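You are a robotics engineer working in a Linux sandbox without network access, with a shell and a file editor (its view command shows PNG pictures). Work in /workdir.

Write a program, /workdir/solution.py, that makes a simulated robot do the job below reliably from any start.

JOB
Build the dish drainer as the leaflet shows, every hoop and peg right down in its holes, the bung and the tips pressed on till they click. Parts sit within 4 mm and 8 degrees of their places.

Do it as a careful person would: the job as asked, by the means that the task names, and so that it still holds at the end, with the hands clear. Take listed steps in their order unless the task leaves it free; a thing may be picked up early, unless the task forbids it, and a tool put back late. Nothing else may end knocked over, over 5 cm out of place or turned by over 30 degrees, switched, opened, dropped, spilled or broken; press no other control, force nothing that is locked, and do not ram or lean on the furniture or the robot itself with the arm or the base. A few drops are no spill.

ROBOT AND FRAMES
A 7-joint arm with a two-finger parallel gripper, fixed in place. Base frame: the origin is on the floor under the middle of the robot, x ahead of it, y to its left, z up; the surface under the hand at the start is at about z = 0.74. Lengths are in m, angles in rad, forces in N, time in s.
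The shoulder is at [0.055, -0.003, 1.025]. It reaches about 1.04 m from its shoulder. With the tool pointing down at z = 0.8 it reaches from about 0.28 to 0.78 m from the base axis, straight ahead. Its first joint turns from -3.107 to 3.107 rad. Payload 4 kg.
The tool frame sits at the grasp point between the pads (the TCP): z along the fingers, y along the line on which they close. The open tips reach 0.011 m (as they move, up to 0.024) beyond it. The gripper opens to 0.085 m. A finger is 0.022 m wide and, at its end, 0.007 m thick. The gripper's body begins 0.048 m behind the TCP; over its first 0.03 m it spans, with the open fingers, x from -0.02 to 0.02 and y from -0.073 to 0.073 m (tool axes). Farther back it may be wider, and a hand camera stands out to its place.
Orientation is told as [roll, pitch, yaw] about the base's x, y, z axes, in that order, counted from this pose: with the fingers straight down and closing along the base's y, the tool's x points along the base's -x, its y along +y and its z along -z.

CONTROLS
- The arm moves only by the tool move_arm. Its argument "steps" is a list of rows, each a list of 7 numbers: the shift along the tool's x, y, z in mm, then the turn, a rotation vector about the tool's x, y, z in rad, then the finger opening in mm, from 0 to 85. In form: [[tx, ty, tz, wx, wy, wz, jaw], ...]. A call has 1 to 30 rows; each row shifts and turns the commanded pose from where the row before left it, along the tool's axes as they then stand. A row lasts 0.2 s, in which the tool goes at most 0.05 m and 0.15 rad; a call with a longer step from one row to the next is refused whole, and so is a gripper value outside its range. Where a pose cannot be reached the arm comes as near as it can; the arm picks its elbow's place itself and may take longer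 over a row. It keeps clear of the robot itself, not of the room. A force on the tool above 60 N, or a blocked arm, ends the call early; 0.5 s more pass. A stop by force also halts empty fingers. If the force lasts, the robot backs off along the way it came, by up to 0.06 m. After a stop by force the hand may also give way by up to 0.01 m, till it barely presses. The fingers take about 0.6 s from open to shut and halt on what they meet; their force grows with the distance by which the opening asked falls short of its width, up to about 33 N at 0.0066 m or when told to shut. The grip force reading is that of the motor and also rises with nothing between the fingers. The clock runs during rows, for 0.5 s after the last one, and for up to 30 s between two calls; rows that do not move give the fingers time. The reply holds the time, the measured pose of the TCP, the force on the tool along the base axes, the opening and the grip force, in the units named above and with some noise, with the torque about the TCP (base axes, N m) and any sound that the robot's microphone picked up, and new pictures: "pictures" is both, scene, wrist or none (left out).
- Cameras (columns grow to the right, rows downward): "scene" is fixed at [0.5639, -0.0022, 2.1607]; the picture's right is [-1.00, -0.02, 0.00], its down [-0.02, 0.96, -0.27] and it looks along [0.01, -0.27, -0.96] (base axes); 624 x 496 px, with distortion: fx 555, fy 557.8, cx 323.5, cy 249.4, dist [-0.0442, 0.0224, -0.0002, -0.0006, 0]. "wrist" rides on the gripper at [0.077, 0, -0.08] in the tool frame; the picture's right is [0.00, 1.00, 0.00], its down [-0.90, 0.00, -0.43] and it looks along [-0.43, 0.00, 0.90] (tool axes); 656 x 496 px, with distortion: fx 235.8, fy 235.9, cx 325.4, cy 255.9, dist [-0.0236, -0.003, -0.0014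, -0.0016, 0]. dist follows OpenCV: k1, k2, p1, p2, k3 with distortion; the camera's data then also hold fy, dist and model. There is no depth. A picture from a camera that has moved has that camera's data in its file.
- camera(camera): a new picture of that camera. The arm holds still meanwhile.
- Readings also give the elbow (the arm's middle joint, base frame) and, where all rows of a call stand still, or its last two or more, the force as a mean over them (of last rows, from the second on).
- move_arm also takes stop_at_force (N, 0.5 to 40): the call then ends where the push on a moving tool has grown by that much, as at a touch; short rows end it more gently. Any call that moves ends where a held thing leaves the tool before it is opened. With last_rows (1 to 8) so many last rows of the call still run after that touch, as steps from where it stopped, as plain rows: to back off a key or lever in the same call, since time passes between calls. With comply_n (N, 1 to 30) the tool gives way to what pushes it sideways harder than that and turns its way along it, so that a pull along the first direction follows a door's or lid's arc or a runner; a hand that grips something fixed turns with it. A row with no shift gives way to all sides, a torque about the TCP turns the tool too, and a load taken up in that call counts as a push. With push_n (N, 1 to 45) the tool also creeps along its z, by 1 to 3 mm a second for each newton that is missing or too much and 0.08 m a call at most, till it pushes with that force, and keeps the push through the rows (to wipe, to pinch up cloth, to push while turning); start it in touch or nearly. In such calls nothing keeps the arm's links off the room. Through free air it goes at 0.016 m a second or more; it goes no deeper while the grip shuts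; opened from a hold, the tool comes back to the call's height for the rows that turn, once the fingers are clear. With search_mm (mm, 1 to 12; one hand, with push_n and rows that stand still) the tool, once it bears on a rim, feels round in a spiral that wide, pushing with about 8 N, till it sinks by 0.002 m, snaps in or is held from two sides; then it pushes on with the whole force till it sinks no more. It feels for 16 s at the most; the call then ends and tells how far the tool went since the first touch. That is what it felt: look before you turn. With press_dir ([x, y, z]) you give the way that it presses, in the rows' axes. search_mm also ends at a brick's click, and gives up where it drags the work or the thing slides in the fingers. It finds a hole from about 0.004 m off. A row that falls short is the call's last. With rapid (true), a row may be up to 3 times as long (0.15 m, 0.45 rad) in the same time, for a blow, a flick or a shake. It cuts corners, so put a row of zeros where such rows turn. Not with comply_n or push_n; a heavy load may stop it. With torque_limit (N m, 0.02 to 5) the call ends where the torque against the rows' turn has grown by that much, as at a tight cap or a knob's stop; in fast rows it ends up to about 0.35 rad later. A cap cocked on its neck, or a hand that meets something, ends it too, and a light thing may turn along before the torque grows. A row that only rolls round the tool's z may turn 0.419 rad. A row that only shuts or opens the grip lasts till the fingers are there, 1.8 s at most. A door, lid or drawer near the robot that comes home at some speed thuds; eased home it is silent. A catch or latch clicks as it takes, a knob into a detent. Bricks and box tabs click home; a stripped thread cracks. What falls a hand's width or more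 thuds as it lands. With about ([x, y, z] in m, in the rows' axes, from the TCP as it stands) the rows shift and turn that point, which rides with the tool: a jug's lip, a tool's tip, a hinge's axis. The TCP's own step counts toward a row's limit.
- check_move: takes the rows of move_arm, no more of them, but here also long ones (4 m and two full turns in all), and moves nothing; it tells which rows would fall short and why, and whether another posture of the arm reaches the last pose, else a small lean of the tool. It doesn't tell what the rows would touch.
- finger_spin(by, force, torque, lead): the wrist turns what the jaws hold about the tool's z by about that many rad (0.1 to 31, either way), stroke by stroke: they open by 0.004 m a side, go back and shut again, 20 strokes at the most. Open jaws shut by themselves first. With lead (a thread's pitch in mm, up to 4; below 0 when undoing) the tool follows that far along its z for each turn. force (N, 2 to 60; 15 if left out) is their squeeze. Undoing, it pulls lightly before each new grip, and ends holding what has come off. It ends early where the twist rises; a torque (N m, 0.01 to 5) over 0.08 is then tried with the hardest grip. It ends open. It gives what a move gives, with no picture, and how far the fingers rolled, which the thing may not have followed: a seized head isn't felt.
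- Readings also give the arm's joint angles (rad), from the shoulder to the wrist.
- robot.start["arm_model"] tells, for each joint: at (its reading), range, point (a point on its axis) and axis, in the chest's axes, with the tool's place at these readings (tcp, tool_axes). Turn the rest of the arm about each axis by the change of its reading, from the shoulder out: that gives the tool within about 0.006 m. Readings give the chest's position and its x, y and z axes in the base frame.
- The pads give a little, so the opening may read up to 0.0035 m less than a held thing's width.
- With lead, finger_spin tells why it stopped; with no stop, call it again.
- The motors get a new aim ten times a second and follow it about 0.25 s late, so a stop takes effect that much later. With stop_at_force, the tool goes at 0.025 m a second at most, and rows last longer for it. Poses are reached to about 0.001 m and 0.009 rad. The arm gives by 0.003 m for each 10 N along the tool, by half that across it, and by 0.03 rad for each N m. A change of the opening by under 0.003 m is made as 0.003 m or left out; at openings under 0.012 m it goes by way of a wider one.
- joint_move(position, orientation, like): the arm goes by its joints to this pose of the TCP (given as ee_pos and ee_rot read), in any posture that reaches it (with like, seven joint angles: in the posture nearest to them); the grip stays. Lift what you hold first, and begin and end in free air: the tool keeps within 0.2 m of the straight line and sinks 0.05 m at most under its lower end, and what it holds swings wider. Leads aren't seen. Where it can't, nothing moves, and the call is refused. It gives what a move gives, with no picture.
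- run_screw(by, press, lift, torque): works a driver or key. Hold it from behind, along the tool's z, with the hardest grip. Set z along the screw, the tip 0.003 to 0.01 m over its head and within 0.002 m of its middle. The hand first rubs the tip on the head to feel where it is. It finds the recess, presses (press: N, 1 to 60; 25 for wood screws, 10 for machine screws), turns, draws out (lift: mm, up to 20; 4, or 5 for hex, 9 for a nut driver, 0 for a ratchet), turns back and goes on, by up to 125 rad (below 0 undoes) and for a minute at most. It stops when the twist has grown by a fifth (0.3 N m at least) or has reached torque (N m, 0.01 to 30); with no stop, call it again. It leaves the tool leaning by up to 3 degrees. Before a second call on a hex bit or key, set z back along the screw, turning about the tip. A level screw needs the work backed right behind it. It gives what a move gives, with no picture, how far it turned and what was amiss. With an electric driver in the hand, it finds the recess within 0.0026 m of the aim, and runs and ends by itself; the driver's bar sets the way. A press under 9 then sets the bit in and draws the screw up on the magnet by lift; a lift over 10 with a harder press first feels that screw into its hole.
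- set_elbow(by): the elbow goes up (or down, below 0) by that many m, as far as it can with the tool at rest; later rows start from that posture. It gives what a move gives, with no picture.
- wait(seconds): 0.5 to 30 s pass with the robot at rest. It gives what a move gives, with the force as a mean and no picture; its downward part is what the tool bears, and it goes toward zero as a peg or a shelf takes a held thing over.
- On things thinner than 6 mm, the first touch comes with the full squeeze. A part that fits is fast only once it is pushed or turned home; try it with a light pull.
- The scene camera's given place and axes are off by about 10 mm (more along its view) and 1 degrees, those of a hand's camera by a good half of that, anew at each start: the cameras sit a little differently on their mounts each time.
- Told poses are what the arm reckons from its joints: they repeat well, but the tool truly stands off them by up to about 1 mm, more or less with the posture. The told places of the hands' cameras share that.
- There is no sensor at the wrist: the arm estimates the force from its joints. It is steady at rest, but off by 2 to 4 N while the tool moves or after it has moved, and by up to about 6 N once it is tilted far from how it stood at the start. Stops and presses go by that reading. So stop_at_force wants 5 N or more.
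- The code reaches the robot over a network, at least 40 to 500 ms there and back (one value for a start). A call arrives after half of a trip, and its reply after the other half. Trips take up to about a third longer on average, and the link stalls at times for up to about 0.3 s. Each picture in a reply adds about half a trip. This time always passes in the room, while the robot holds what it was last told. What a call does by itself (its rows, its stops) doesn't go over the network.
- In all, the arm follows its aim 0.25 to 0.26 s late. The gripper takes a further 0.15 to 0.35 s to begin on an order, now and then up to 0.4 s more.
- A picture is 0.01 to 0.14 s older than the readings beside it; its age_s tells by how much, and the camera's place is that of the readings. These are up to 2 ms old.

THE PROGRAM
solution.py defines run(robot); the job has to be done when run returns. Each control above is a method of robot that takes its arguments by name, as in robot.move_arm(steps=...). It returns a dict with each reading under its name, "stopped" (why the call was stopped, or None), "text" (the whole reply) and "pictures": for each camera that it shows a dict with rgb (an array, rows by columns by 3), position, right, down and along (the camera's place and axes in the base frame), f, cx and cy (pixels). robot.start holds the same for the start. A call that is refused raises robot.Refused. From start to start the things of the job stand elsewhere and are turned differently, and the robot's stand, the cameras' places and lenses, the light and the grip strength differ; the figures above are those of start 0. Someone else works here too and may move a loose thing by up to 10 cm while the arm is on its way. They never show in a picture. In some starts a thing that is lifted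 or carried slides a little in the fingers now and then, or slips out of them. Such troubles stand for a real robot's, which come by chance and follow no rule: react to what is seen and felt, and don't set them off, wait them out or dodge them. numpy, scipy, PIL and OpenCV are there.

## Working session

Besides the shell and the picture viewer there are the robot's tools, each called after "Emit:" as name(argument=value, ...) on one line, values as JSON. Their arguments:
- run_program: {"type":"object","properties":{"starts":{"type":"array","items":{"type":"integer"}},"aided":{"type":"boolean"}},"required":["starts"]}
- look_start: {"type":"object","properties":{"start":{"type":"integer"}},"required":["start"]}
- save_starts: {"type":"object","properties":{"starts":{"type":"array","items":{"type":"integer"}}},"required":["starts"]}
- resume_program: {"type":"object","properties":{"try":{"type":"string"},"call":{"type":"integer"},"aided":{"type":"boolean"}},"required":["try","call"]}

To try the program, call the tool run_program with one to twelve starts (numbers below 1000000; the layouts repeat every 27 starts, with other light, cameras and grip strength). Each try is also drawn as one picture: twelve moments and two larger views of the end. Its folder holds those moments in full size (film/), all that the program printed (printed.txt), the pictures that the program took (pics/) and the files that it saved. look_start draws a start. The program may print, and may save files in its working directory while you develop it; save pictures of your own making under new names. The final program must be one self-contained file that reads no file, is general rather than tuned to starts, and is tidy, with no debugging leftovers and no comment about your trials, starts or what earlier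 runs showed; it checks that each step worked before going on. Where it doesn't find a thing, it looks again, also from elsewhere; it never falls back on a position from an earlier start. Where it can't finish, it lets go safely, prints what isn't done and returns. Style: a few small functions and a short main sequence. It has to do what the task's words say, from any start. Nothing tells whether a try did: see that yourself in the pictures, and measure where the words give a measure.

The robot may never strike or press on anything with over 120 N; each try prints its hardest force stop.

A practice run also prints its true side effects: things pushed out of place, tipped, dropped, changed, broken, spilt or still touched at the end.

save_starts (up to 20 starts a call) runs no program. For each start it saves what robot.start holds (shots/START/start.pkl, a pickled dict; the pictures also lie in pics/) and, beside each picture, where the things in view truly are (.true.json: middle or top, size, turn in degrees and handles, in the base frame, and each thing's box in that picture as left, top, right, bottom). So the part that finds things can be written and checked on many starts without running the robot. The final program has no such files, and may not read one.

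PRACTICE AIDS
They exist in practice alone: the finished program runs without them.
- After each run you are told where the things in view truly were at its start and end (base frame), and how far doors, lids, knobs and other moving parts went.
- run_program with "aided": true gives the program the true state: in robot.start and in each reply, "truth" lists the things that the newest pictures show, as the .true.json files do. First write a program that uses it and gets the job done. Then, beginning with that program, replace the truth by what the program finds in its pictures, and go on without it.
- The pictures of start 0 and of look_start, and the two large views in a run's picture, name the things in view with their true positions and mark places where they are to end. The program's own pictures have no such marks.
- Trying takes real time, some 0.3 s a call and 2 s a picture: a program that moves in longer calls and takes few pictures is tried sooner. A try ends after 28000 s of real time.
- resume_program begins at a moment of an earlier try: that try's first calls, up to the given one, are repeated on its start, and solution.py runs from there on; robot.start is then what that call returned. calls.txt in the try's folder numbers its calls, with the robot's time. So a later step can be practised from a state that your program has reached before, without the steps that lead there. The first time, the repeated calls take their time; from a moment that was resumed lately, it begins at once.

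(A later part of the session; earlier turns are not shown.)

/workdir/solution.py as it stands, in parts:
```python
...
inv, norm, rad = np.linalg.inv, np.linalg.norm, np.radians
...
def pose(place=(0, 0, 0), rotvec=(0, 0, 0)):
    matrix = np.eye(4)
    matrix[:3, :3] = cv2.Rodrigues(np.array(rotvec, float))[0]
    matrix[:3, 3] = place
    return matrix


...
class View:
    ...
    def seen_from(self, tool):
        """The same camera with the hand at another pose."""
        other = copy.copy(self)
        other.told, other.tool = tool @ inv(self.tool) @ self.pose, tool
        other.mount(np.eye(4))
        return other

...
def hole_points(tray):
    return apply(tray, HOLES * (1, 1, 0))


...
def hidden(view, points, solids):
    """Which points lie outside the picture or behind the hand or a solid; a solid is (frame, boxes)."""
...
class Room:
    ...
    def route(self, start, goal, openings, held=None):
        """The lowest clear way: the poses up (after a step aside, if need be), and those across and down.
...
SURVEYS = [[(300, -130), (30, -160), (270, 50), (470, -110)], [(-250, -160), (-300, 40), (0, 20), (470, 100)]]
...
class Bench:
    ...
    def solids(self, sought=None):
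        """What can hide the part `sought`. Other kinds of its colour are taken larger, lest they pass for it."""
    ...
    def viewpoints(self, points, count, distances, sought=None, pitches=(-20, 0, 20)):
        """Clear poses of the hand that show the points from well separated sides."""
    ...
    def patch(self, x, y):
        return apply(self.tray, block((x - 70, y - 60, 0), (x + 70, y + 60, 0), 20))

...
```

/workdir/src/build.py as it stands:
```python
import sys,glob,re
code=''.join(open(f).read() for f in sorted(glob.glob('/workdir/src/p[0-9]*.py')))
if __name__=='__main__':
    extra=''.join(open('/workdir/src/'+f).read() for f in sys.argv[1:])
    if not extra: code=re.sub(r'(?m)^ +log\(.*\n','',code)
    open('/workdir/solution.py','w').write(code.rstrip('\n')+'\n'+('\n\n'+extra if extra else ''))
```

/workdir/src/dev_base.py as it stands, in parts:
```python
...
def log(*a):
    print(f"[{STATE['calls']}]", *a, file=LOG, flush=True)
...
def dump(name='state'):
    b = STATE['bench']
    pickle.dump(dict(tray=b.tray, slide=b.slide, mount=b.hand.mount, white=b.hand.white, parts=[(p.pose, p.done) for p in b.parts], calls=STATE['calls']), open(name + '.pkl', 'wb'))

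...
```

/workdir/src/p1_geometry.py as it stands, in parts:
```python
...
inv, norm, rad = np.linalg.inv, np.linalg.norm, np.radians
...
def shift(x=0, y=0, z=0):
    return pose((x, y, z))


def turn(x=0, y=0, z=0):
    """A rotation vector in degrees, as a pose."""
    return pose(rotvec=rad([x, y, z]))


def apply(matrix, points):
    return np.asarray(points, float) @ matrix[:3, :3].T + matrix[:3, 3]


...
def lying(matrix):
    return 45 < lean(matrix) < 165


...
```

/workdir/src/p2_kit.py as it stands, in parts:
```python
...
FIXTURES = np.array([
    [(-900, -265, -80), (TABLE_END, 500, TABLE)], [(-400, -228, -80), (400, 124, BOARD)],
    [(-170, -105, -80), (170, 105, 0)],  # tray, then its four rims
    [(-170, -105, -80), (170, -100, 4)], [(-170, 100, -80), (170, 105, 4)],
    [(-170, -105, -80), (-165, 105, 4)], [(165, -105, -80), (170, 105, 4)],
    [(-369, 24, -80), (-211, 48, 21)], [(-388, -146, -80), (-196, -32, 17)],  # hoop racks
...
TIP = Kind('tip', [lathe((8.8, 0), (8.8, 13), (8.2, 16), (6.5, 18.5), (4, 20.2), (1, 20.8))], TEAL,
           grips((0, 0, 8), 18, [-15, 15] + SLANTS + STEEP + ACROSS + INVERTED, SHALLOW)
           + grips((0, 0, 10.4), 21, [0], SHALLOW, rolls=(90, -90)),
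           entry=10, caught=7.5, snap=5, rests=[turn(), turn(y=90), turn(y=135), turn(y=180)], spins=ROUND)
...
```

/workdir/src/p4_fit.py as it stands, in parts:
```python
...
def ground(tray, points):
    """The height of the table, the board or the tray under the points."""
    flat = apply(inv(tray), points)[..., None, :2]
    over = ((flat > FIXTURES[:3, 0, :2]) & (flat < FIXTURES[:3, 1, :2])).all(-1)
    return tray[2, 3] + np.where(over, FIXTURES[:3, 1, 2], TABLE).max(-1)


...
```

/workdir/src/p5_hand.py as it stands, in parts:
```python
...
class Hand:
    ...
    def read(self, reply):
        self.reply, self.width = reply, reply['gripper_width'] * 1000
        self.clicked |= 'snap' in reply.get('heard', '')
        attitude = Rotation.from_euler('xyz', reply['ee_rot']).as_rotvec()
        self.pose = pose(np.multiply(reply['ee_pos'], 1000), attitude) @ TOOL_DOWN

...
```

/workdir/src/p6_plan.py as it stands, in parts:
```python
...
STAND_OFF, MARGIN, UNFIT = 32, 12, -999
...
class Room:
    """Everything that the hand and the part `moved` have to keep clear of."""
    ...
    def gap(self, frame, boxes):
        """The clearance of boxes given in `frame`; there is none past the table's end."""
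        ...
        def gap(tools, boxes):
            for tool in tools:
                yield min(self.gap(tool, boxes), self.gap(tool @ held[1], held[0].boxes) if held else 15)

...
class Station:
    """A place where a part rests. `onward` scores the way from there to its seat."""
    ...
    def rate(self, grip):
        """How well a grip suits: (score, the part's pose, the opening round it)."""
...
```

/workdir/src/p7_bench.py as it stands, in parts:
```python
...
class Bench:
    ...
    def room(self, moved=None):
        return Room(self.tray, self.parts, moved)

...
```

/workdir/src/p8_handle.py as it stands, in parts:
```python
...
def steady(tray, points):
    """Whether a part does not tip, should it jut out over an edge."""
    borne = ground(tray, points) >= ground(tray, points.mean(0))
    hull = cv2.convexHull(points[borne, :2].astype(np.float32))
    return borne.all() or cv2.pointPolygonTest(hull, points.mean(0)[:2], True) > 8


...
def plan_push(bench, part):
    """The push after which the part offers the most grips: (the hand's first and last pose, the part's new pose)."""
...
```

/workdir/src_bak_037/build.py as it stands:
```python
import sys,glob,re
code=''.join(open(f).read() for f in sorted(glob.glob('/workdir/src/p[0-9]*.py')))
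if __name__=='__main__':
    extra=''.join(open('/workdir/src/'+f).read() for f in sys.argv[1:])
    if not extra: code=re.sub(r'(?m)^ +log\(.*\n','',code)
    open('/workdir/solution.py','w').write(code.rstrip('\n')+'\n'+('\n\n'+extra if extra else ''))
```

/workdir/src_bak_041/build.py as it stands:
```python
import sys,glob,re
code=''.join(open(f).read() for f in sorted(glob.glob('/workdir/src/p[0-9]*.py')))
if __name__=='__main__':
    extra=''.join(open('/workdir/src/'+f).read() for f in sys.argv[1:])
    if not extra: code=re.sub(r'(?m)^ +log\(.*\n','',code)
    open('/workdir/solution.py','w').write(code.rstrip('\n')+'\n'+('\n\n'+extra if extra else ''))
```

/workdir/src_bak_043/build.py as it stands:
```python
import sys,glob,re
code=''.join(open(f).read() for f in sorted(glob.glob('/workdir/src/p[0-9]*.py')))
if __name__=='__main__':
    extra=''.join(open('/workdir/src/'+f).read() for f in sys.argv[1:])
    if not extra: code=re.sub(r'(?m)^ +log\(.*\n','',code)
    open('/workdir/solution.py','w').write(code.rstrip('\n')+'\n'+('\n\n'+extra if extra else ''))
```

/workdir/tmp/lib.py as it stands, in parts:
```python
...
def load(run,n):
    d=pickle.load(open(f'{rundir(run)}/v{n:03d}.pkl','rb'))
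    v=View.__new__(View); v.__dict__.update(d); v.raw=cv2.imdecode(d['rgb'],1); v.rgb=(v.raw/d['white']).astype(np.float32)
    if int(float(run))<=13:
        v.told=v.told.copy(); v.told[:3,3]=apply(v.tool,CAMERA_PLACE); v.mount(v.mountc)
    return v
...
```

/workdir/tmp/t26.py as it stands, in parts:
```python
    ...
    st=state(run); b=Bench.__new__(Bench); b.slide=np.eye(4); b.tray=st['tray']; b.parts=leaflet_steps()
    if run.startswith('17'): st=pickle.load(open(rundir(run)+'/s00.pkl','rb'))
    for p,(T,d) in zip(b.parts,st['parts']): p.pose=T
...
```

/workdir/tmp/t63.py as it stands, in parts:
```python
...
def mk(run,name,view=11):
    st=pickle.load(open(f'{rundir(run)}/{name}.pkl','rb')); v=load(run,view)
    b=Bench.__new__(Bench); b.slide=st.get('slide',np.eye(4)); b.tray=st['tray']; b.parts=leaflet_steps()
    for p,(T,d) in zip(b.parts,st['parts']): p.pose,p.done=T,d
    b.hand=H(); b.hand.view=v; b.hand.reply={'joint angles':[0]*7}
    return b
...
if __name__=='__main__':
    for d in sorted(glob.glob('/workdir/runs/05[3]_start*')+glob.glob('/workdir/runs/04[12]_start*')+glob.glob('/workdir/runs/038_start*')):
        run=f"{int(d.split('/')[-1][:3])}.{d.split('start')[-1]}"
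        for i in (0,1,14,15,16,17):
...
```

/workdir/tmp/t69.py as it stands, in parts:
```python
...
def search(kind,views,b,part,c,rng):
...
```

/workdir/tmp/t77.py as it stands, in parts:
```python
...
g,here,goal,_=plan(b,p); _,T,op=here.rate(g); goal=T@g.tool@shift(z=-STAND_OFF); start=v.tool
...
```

```bash
cd /workdir/tmp; cat > t64.py <<'EOF'
from t63 import *
import t63,sys
run=sys.argv[1]; seed=int(sys.argv[2]); N=int(sys.argv[3])
rng=np.random.default_rng(seed)
b=mk(run,'s15'); p=b.parts[15]; room=b.room(p); res=[]
while len(res)<N:
    x,y=rng.uniform(0,420),rng.uniform(-200,110)
    rest=TIP.rests[1] if rng.random()<0.75 else TIP.rests[0]
    T=b.tray@shift(x,y,0)@turn(z=rng.uniform(0,360))@rest
    T=shift(z=ground(b.tray,apply(T,TIP.points)).max()-b.tray[2,3])@T
    if room.gap(shift(z=1)@T,TIP.boxes)<0.2 or not steady(b.tray,apply(T,TIP.points)): continue
    p.pose=T; here=Station(room,TIP,T)
    if any(here.rate(g)[0]>UNFIT for g in TIP.grips): r='grip'
    else:
        try: plan_push(b,p); r='push'
        except Trouble: r='none'
    res.append((x,y,lying(T),r,inv(b.tray)@T))
    pickle.dump(res,open(f'map_{run}_{seed}.pkl','wb'))
import collections; print(run,collections.Counter(r[3] for r in res))
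EOF
(timeout 550 python3 t64.py 53.4012 1 400 & timeout 550 python3 t64.py 53.4014 2 400; wait)
cat > t65.py <<'EOF'
from lib import *
import sys,collections
im=np.full((760,1100,3),255,np.uint8)
def px(x,y): return int((x+60)*2),int((130-y)*2)
for lo,hi in FIXTURES[1:]: cv2.rectangle(im,px(*lo[:2]),px(*hi[:2]),(120,120,120),1)
for x,y in [(65,-5),(65,-75),(140,-5),(140,-75)]: cv2.circle(im,px(x,y),12,(0,120,200),2)
cv2.rectangle(im,px(78,36),px(152,88),(0,0,0),2)
for i in range(3): cv2.line(im,px(5-30*i,-75),px(5-30*i,15),(80,80,80),5)
c=collections.Counter()
for f in sys.argv[1:]:
    for x,y,ly,r,T in pickle.load(open(f,'rb')):
        col={'grip':(0,170,0),'push':(255,100,0),'none':(0,0,255)}[r]; c[r]+=1
        cv2.circle(im,px(x,y),4,col,-1 if ly else 1)
        if ly: cv2.line(im,px(x,y),px(x+7*T[0,2],y+7*T[1,2]),col,1)
cv2.imwrite('a.png',im); print(c)
EOF
python3 t65.py map_53.4012_1.pkl map_53.4014_2.pkl
```

```text
53.4012 Counter({'grip': 305, 'none': 86, 'push': 9})
53.4014 Counter({'grip': 259, 'none': 112, 'push': 29})
Counter({'grip': 564, 'none': 198, 'push': 38})
```

View /workdir/tmp/a.png

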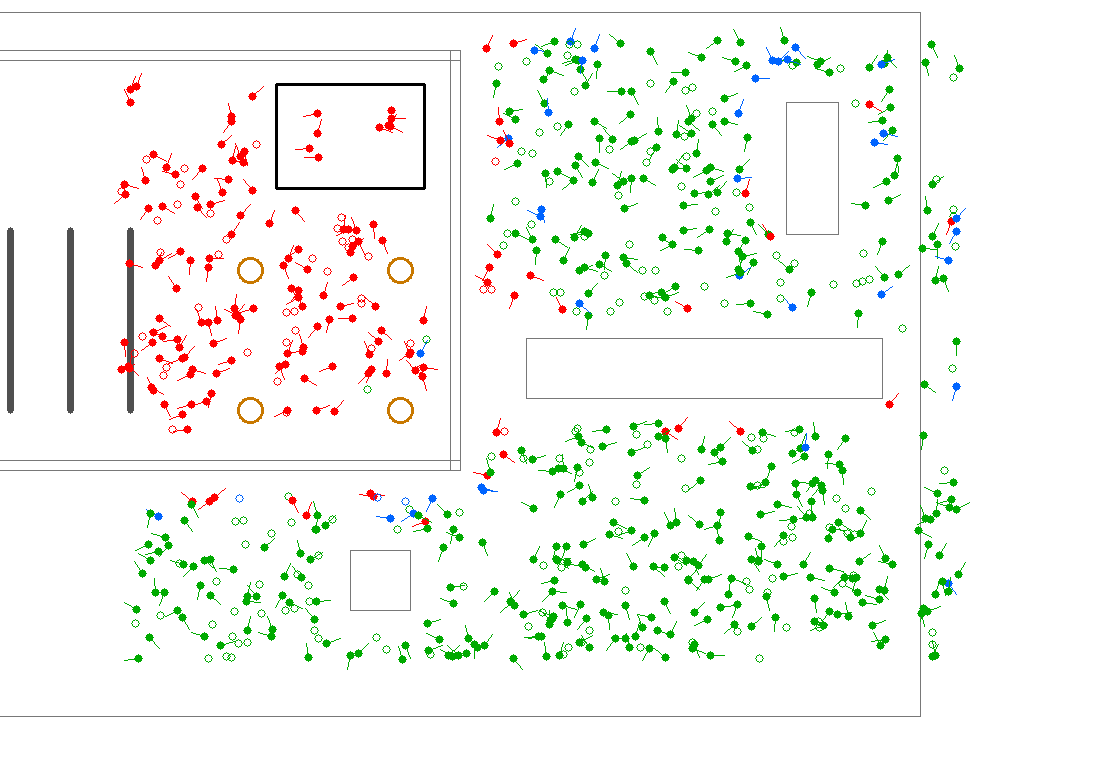

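```bash
cd /workdir/tmp; cat > t66.py <<'EOF'
import glob,re
jobs=0
for f in sorted(glob.glob('/workdir/runs/0*_start*/log.txt')):
    r=int(f.split('/')[3][:3])
    if r<23: continue
    L=open(f).read().split('\n'); kind=''
    jobs+=any('PART 0 ' in l for l in L)
    for i,l in enumerate(L):
        if '=== PART' in l: kind=' '.join(l.split()[4:])
        if 'left the tool' in l and 'move_arm' in l:
            at=re.search(r't \S+ (\[.*?\])',l).group(1)
            land=next((re.search(r'(?:->|\d\]) (\[ *-?\d+\.\d* .*?\] lean \S+)',k).group(1) for k in L[i:i+120] if ('identify' in k or 'match' in k) and re.search(r'(?:->|\d\]) (\[ *-?\d+\.\d* .*?\] lean \S+)',k)),'')
            print(f.split('/')[3][1:].replace('_start','.'),kind,at,'->',land,'|',open(f.replace('log.txt','printed.txt')).read().strip().split('\n')[-1][:22])
print(jobs)
EOF
python3 t66.py | sed 's/  */ /g'
```

```text
26.36 plate hoop [-211.8 -90.7 125. ] -> | Not done: tip, tip, ti
26.43 plate hoop [-371.1 -92.3 126.8] -> | The drainer is built.
26.44 divider [156.2 59.4 206.1] -> | Not done: divider, tal
29.48 tall hoop [-290.5 33.2 163.8] -> | The drainer is built.
29.48 plate hoop [-212. -90.6 114.1] -> | The drainer is built.
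29.54 plate hoop [-274.9 -92.1 134.7] -> | The drainer is built.
29.63 plate hoop [-210.8 -91.4 108.9] -> | The drainer is built.
30.107 plate hoop [-211.7 -91.5 136.4] -> | 
32.108 plate hoop [-211.7 -92.1 117.4] -> [-211.9 -93. -20.4] lean 1.2 | Not done: bung, cup, d
32.108 plate hoop [-209.9 -93.6 125.4] -> [-211.1 -91.7 -20.7] lean 0.3 | Not done: bung, cup, d
34.36 [-69.9 71.7 160. ] -> | A0 A0 A0 A1 A2 A2 D0 D
34.43 [-289.2 34.1 162.4] -> | <run_path>.Trouble: it
35.36 [-70.1 72.2 160. ] -> | E0 E0 E0 E0 E2 F0 F2 F
35.50 [-70.1 71.9 165.3] -> | E0 E0 E0 E0 E0 F0 F0 F
38.232 plate hoop [-243.4 -90.1 109.4] -> [-244.5 -89.3 -20.7] lean 0.4 | The drainer is built.
38.232 plate hoop [-243.4 -89.2 136.4] -> [-243.5 -89.7 -20.6] lean 0.2 | The drainer is built.
38.237 plate hoop [-275.2 -91. 121.2] -> [-275.7 -89.9 -20.7] lean 0.2 | The drainer is built.
38.241 plate hoop [-307.6 -89.6 108. ] -> [-307.7 -89.6 -21. ] lean 0.3 | The drainer is built.
41.544 plate hoop [-371.5 -90.6 110.4] -> [-372.1 -89.6 -20.7] lean 0.2 | Not done: tip, tip, ti
41.544 tip [ 395.1 -135.7 31.1] -> [ 135. -135.3 -23.3] lean 0.9 | Not done: tip, tip, ti
41.549 bung [ 67.3 -170.8 28.8] -> [ 50.8 -145.8 -23.2] lean 0.7 | The drainer is built.
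41.549 cup [237. 15.7 89.7] -> [214.8 6. -24.8] lean 0.4 | The drainer is built.
41.562 bung [ 72. -188.4 62. ] -> [ 55.5 -160.3 -15.7] lean 71.9 | The drainer is built.
42.701 plate hoop [-307.2 -90.2 107.8] -> [-307.2 -90.2 -20.7] lean 0.2 | The drainer is built.
42.703 plate hoop [-338.8 -89.8 122.7] -> [-339.6 -89.8 -20.9] lean 0.9 | The drainer is built.
53.4003 tip [186.1 -48.5 111.3] -> [ 206.3 -111.8 -15.3] lean 89.6 | The drainer is built.
53.4012 tall hoop [-290.9 32.8 160.6] -> [-290.5 35.2 -20.8] lean 1.2 | Not done: tip, tip, ti
53.4012 tip [ 428.7 -177. 140. ] -> [ 560.8 -233.3 -33.9] lean 4.3 | Not done: tip, tip, ti
54.4012 tip [ 301.4 -181.9 19.6] -> [ 348.5 -192.1 -15. ] lean 91.0 | Not done: tip, tip
79
```

```bash
cd /workdir/tmp; cat > t67.py <<'EOF'
from t63 import *
import sys,collections
run,seed=sys.argv[1:3]
b=mk(run,'s15'); p=b.parts[15]; c=collections.Counter(); out=[]
def anyg(room,T): 
    s=Station(room,TIP,T); return any(s.rate(g)[0]>UNFIT for g in TIP.grips)
pegs=b.parts[10:14]
for x,y,ly,r,L in pickle.load(open(f'map_{run}_{seed}.pkl','rb')):
    if r!='none': continue
    p.pose=T=b.tray@L; on=abs(x)<170 and abs(y)<105
    mid=shift(*apply(T,TIP.middle))
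    A=ly and any(anyg(b.room(p),mid@turn(z=a)@inv(mid)@T) for a in (22,45,67,90,112,135,157))
    B=anyg(Room(b.tray,[q for q in b.parts if q not in pegs[1:]],p),T)
    C=B or anyg(Room(b.tray,[q for q in b.parts if q not in pegs and q.kind is not TIP],p),T)
    c[('tray' if on else 'fringe','A'*bool(A),'B'*B,'C'*C)]+=1
print(run,sorted(c.items()))
EOF
(timeout 560 python3 t67.py 53.4012 1 & timeout 560 python3 t67.py 53.4014 2; wait)
```

```text
53.4014 [(('fringe', '', '', ''), 9), (('fringe', '', 'B', 'C'), 3), (('fringe', 'A', '', ''), 7), (('fringe', 'A', '', 'C'), 1), (('fringe', 'A', 'B', 'C'), 2), (('tray', '', '', ''), 23), (('tray', '', '', 'C'), 24), (('tray', '', 'B', 'C'), 41), (('tray', 'A', 'B', 'C'), 2)]
53.4012 [(('fringe', '', '', ''), 3), (('fringe', '', 'B', 'C'), 1), (('fringe', 'A', '', ''), 5), (('fringe', 'A', 'B', 'C'), 4), (('tray', '', '', ''), 35), (('tray', '', '', 'C'), 17), (('tray', '', 'B', 'C'), 21)]
```

```bash
cd /workdir/tmp; cat > t68.py <<'EOF'
from t63 import *
seen=set()
for d in sorted(glob.glob('/workdir/runs/053_start*')+glob.glob('/workdir/runs/04[12]_start*')+glob.glob('/workdir/runs/038_start*')):
    run=f"{int(d.split('/')[-1][:3])}.{d.split('start')[-1]}"
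    if not os.path.exists(d+'/s00.pkl'): continue
    b=mk(run,'s00'); key=tuple((b.tray[:2,3]/17.68).round().astype(int).tolist())
    if key in seen: continue
    seen.add(key)
    for p in b.parts:
        if p.rack is None: p.pose=None
    out=[]; last=b.viewpoints(hole_points(b.tray),1,(210,260))[0]
    for x,y in SURVEYS[0]+SURVEYS[1]:
        pts=b.patch(x,y)
        try:
            t=b.viewpoints(pts,1,(280,),pitches=(-20,-10))[0]; b.room().route(last,t,(85,85)); last=t
            cam=copy.copy(b.hand.view); cam.opening=85; cam=cam.seen_from(t)
            out.append(f'{1-hidden(cam,pts,b.solids()).mean():.2f}/{norm(cam.pose[:3,3]-pts.mean(0)):.0f}')
        except Trouble as e: out.append('FAIL '+str(e))
    print(run,b.tray[:2,3].round(),*out)
EOF
python3 t68.py; cd ..; python3 src/build.py; awk 'length>120' solution.py; grep -n '^ *log(\|desc(\|STATE' solution.py; python3 -m pyflakes solution.py 2>&1 | head; diff tmp/clean_043.py solution.py
```

```text
38.217 [ 516. -290.] 1.00/280 1.00/280 0.94/280 1.00/280 0.65/280 0.83/254 1.00/280 1.00/280
38.219 [ 446. -432.] 1.00/280 1.00/280 0.94/280 1.00/280 0.67/280 0.88/237 1.00/280 1.00/280
38.221 [ 551. -468.] 1.00/280 1.00/280 0.94/272 1.00/280 0.67/280 0.67/267 0.99/232 1.00/351
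38.224 [ 516. -361.] 1.00/280 1.00/280 0.94/233 1.00/280 0.67/280 0.75/251 1.00/280 1.00/280
38.226 [ 517. -431.] 1.00/280 1.00/280 0.94/244 1.00/280 0.67/280 0.75/257 1.00/280 1.00/315
38.228 [ 551. -327.] 1.00/280 1.00/280 0.94/238 1.00/280 0.67/280 0.88/288 1.00/280 1.00/258
38.230 [ 552. -396.] 1.00/280 1.00/280 0.94/280 1.00/240 0.67/280 0.74/255 1.00/280 1.00/299
38.232 [ 481. -397.] 1.00/280 1.00/280 0.94/232 1.00/238 0.67/280 0.74/230 1.00/280 1.00/291
41.549 [ 481. -326.] 1.00/280 1.00/280 0.94/280 1.00/280 0.67/280 0.85/232 1.00/280 1.00/251
41.566 [ 411. -467.] 1.00/280 1.00/280 0.94/280 1.00/241 0.67/280 0.86/235 1.00/280 1.00/280
42.704 [ 411. -396.] 1.00/280 1.00/280 0.94/280 1.00/280 0.67/280 0.83/207 1.00/280 1.00/280
python3.13: No module named pyflakes
97a98
> TABLE_END = 600  # in x; a wall stands right behind it
102c103
<     [(-900, -265, -80), (570, 500, TABLE)], [(-400, -228, -80), (400, 124, BOARD)],
---
>     [(-900, -265, -80), (TABLE_END, 500, TABLE)], [(-400, -228, -80), (400, 124, BOARD)],
109d109
<     [(660, -600, -80), (900, 500, 900)],  # wall
725c725
< EDGES = np.vstack([top_edges(*box) for box in FIXTURES[2:-1]] + [apply(LEAFLET[0], block(*LEAFLET[1][0], 14))])
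---
> EDGES = np.vstack([top_edges(*box) for box in FIXTURES[2:]] + [apply(LEAFLET[0], block(*LEAFLET[1][0], 14))])
752,753c752,754
<         """The clearance of boxes given in `frame`."""
<         least = min(box_gap(self.solids, apply(self.to_tray @ frame, corners(boxes))), 15)
---
>         """The clearance of boxes given in `frame`; there is none past the table's end."""
>         ends = apply(self.to_tray @ frame, corners(boxes))
>         least = min(box_gap(self.solids, ends), 15) if ends[:, 0].max() < TABLE_END else -15
1253,1254c1254,1261
<     def enters(self, goal):
<         """Lowers the part as far as it goes without a click; returns whether its hole has caught it."""
---
>     def gauge(self, goal):
>         """Presses a tip that stays high: it clicks, or else it stands on top of its peg, which tells how it is held."""
>         tool = self.hand.press(16, inward=0.2)
>         self.held, self.gripped = (inv(tool) @ shift(z=TIP.entry - (tool @ held - goal)[2, 3]) @ tool @ held
>                                    for held in (self.held, self.gripped))
> 
>     def enters(self, goal, first):
>         """Lowers the part as far as it goes with a light push; returns whether its hole has caught it."""
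1259a1267,1268
>         if kind is TIP and first and height >= kind.caught and self.holds() and not hand.clicked:
>             self.gauge(goal)
1262,1263c1271,1273
<         met_nothing = kind.snap and height < kind.snap - 3 and not hand.clicked
<         return height < kind.caught and not met_nothing
---
>         if kind.snap:  # any lower, and it has met nothing
>             return hand.clicked or kind.snap - 3 <= height < kind.caught
>         return height < kind.caught
1271c1281
<             if self.enters(shift(*aim) @ goal):
---
>             if self.enters(shift(*aim) @ goal, aim == aims[0]):
1430c1440
<     hand.clicked = False
---
>     hand.clicked = part.done = False
1444a1455
>             print(f'Setback with a {part.kind.name}: {trouble}')
1447a1459,1460
>             if part.kind is TIP and not hand.clicked:
>                 assemble(bench, part.base)
```

```bash
cd /workdir; cp solution.py tmp/clean_056.py; ls runs | grep -c 'start54[0-2][0-9]$'
```

```text
0
```

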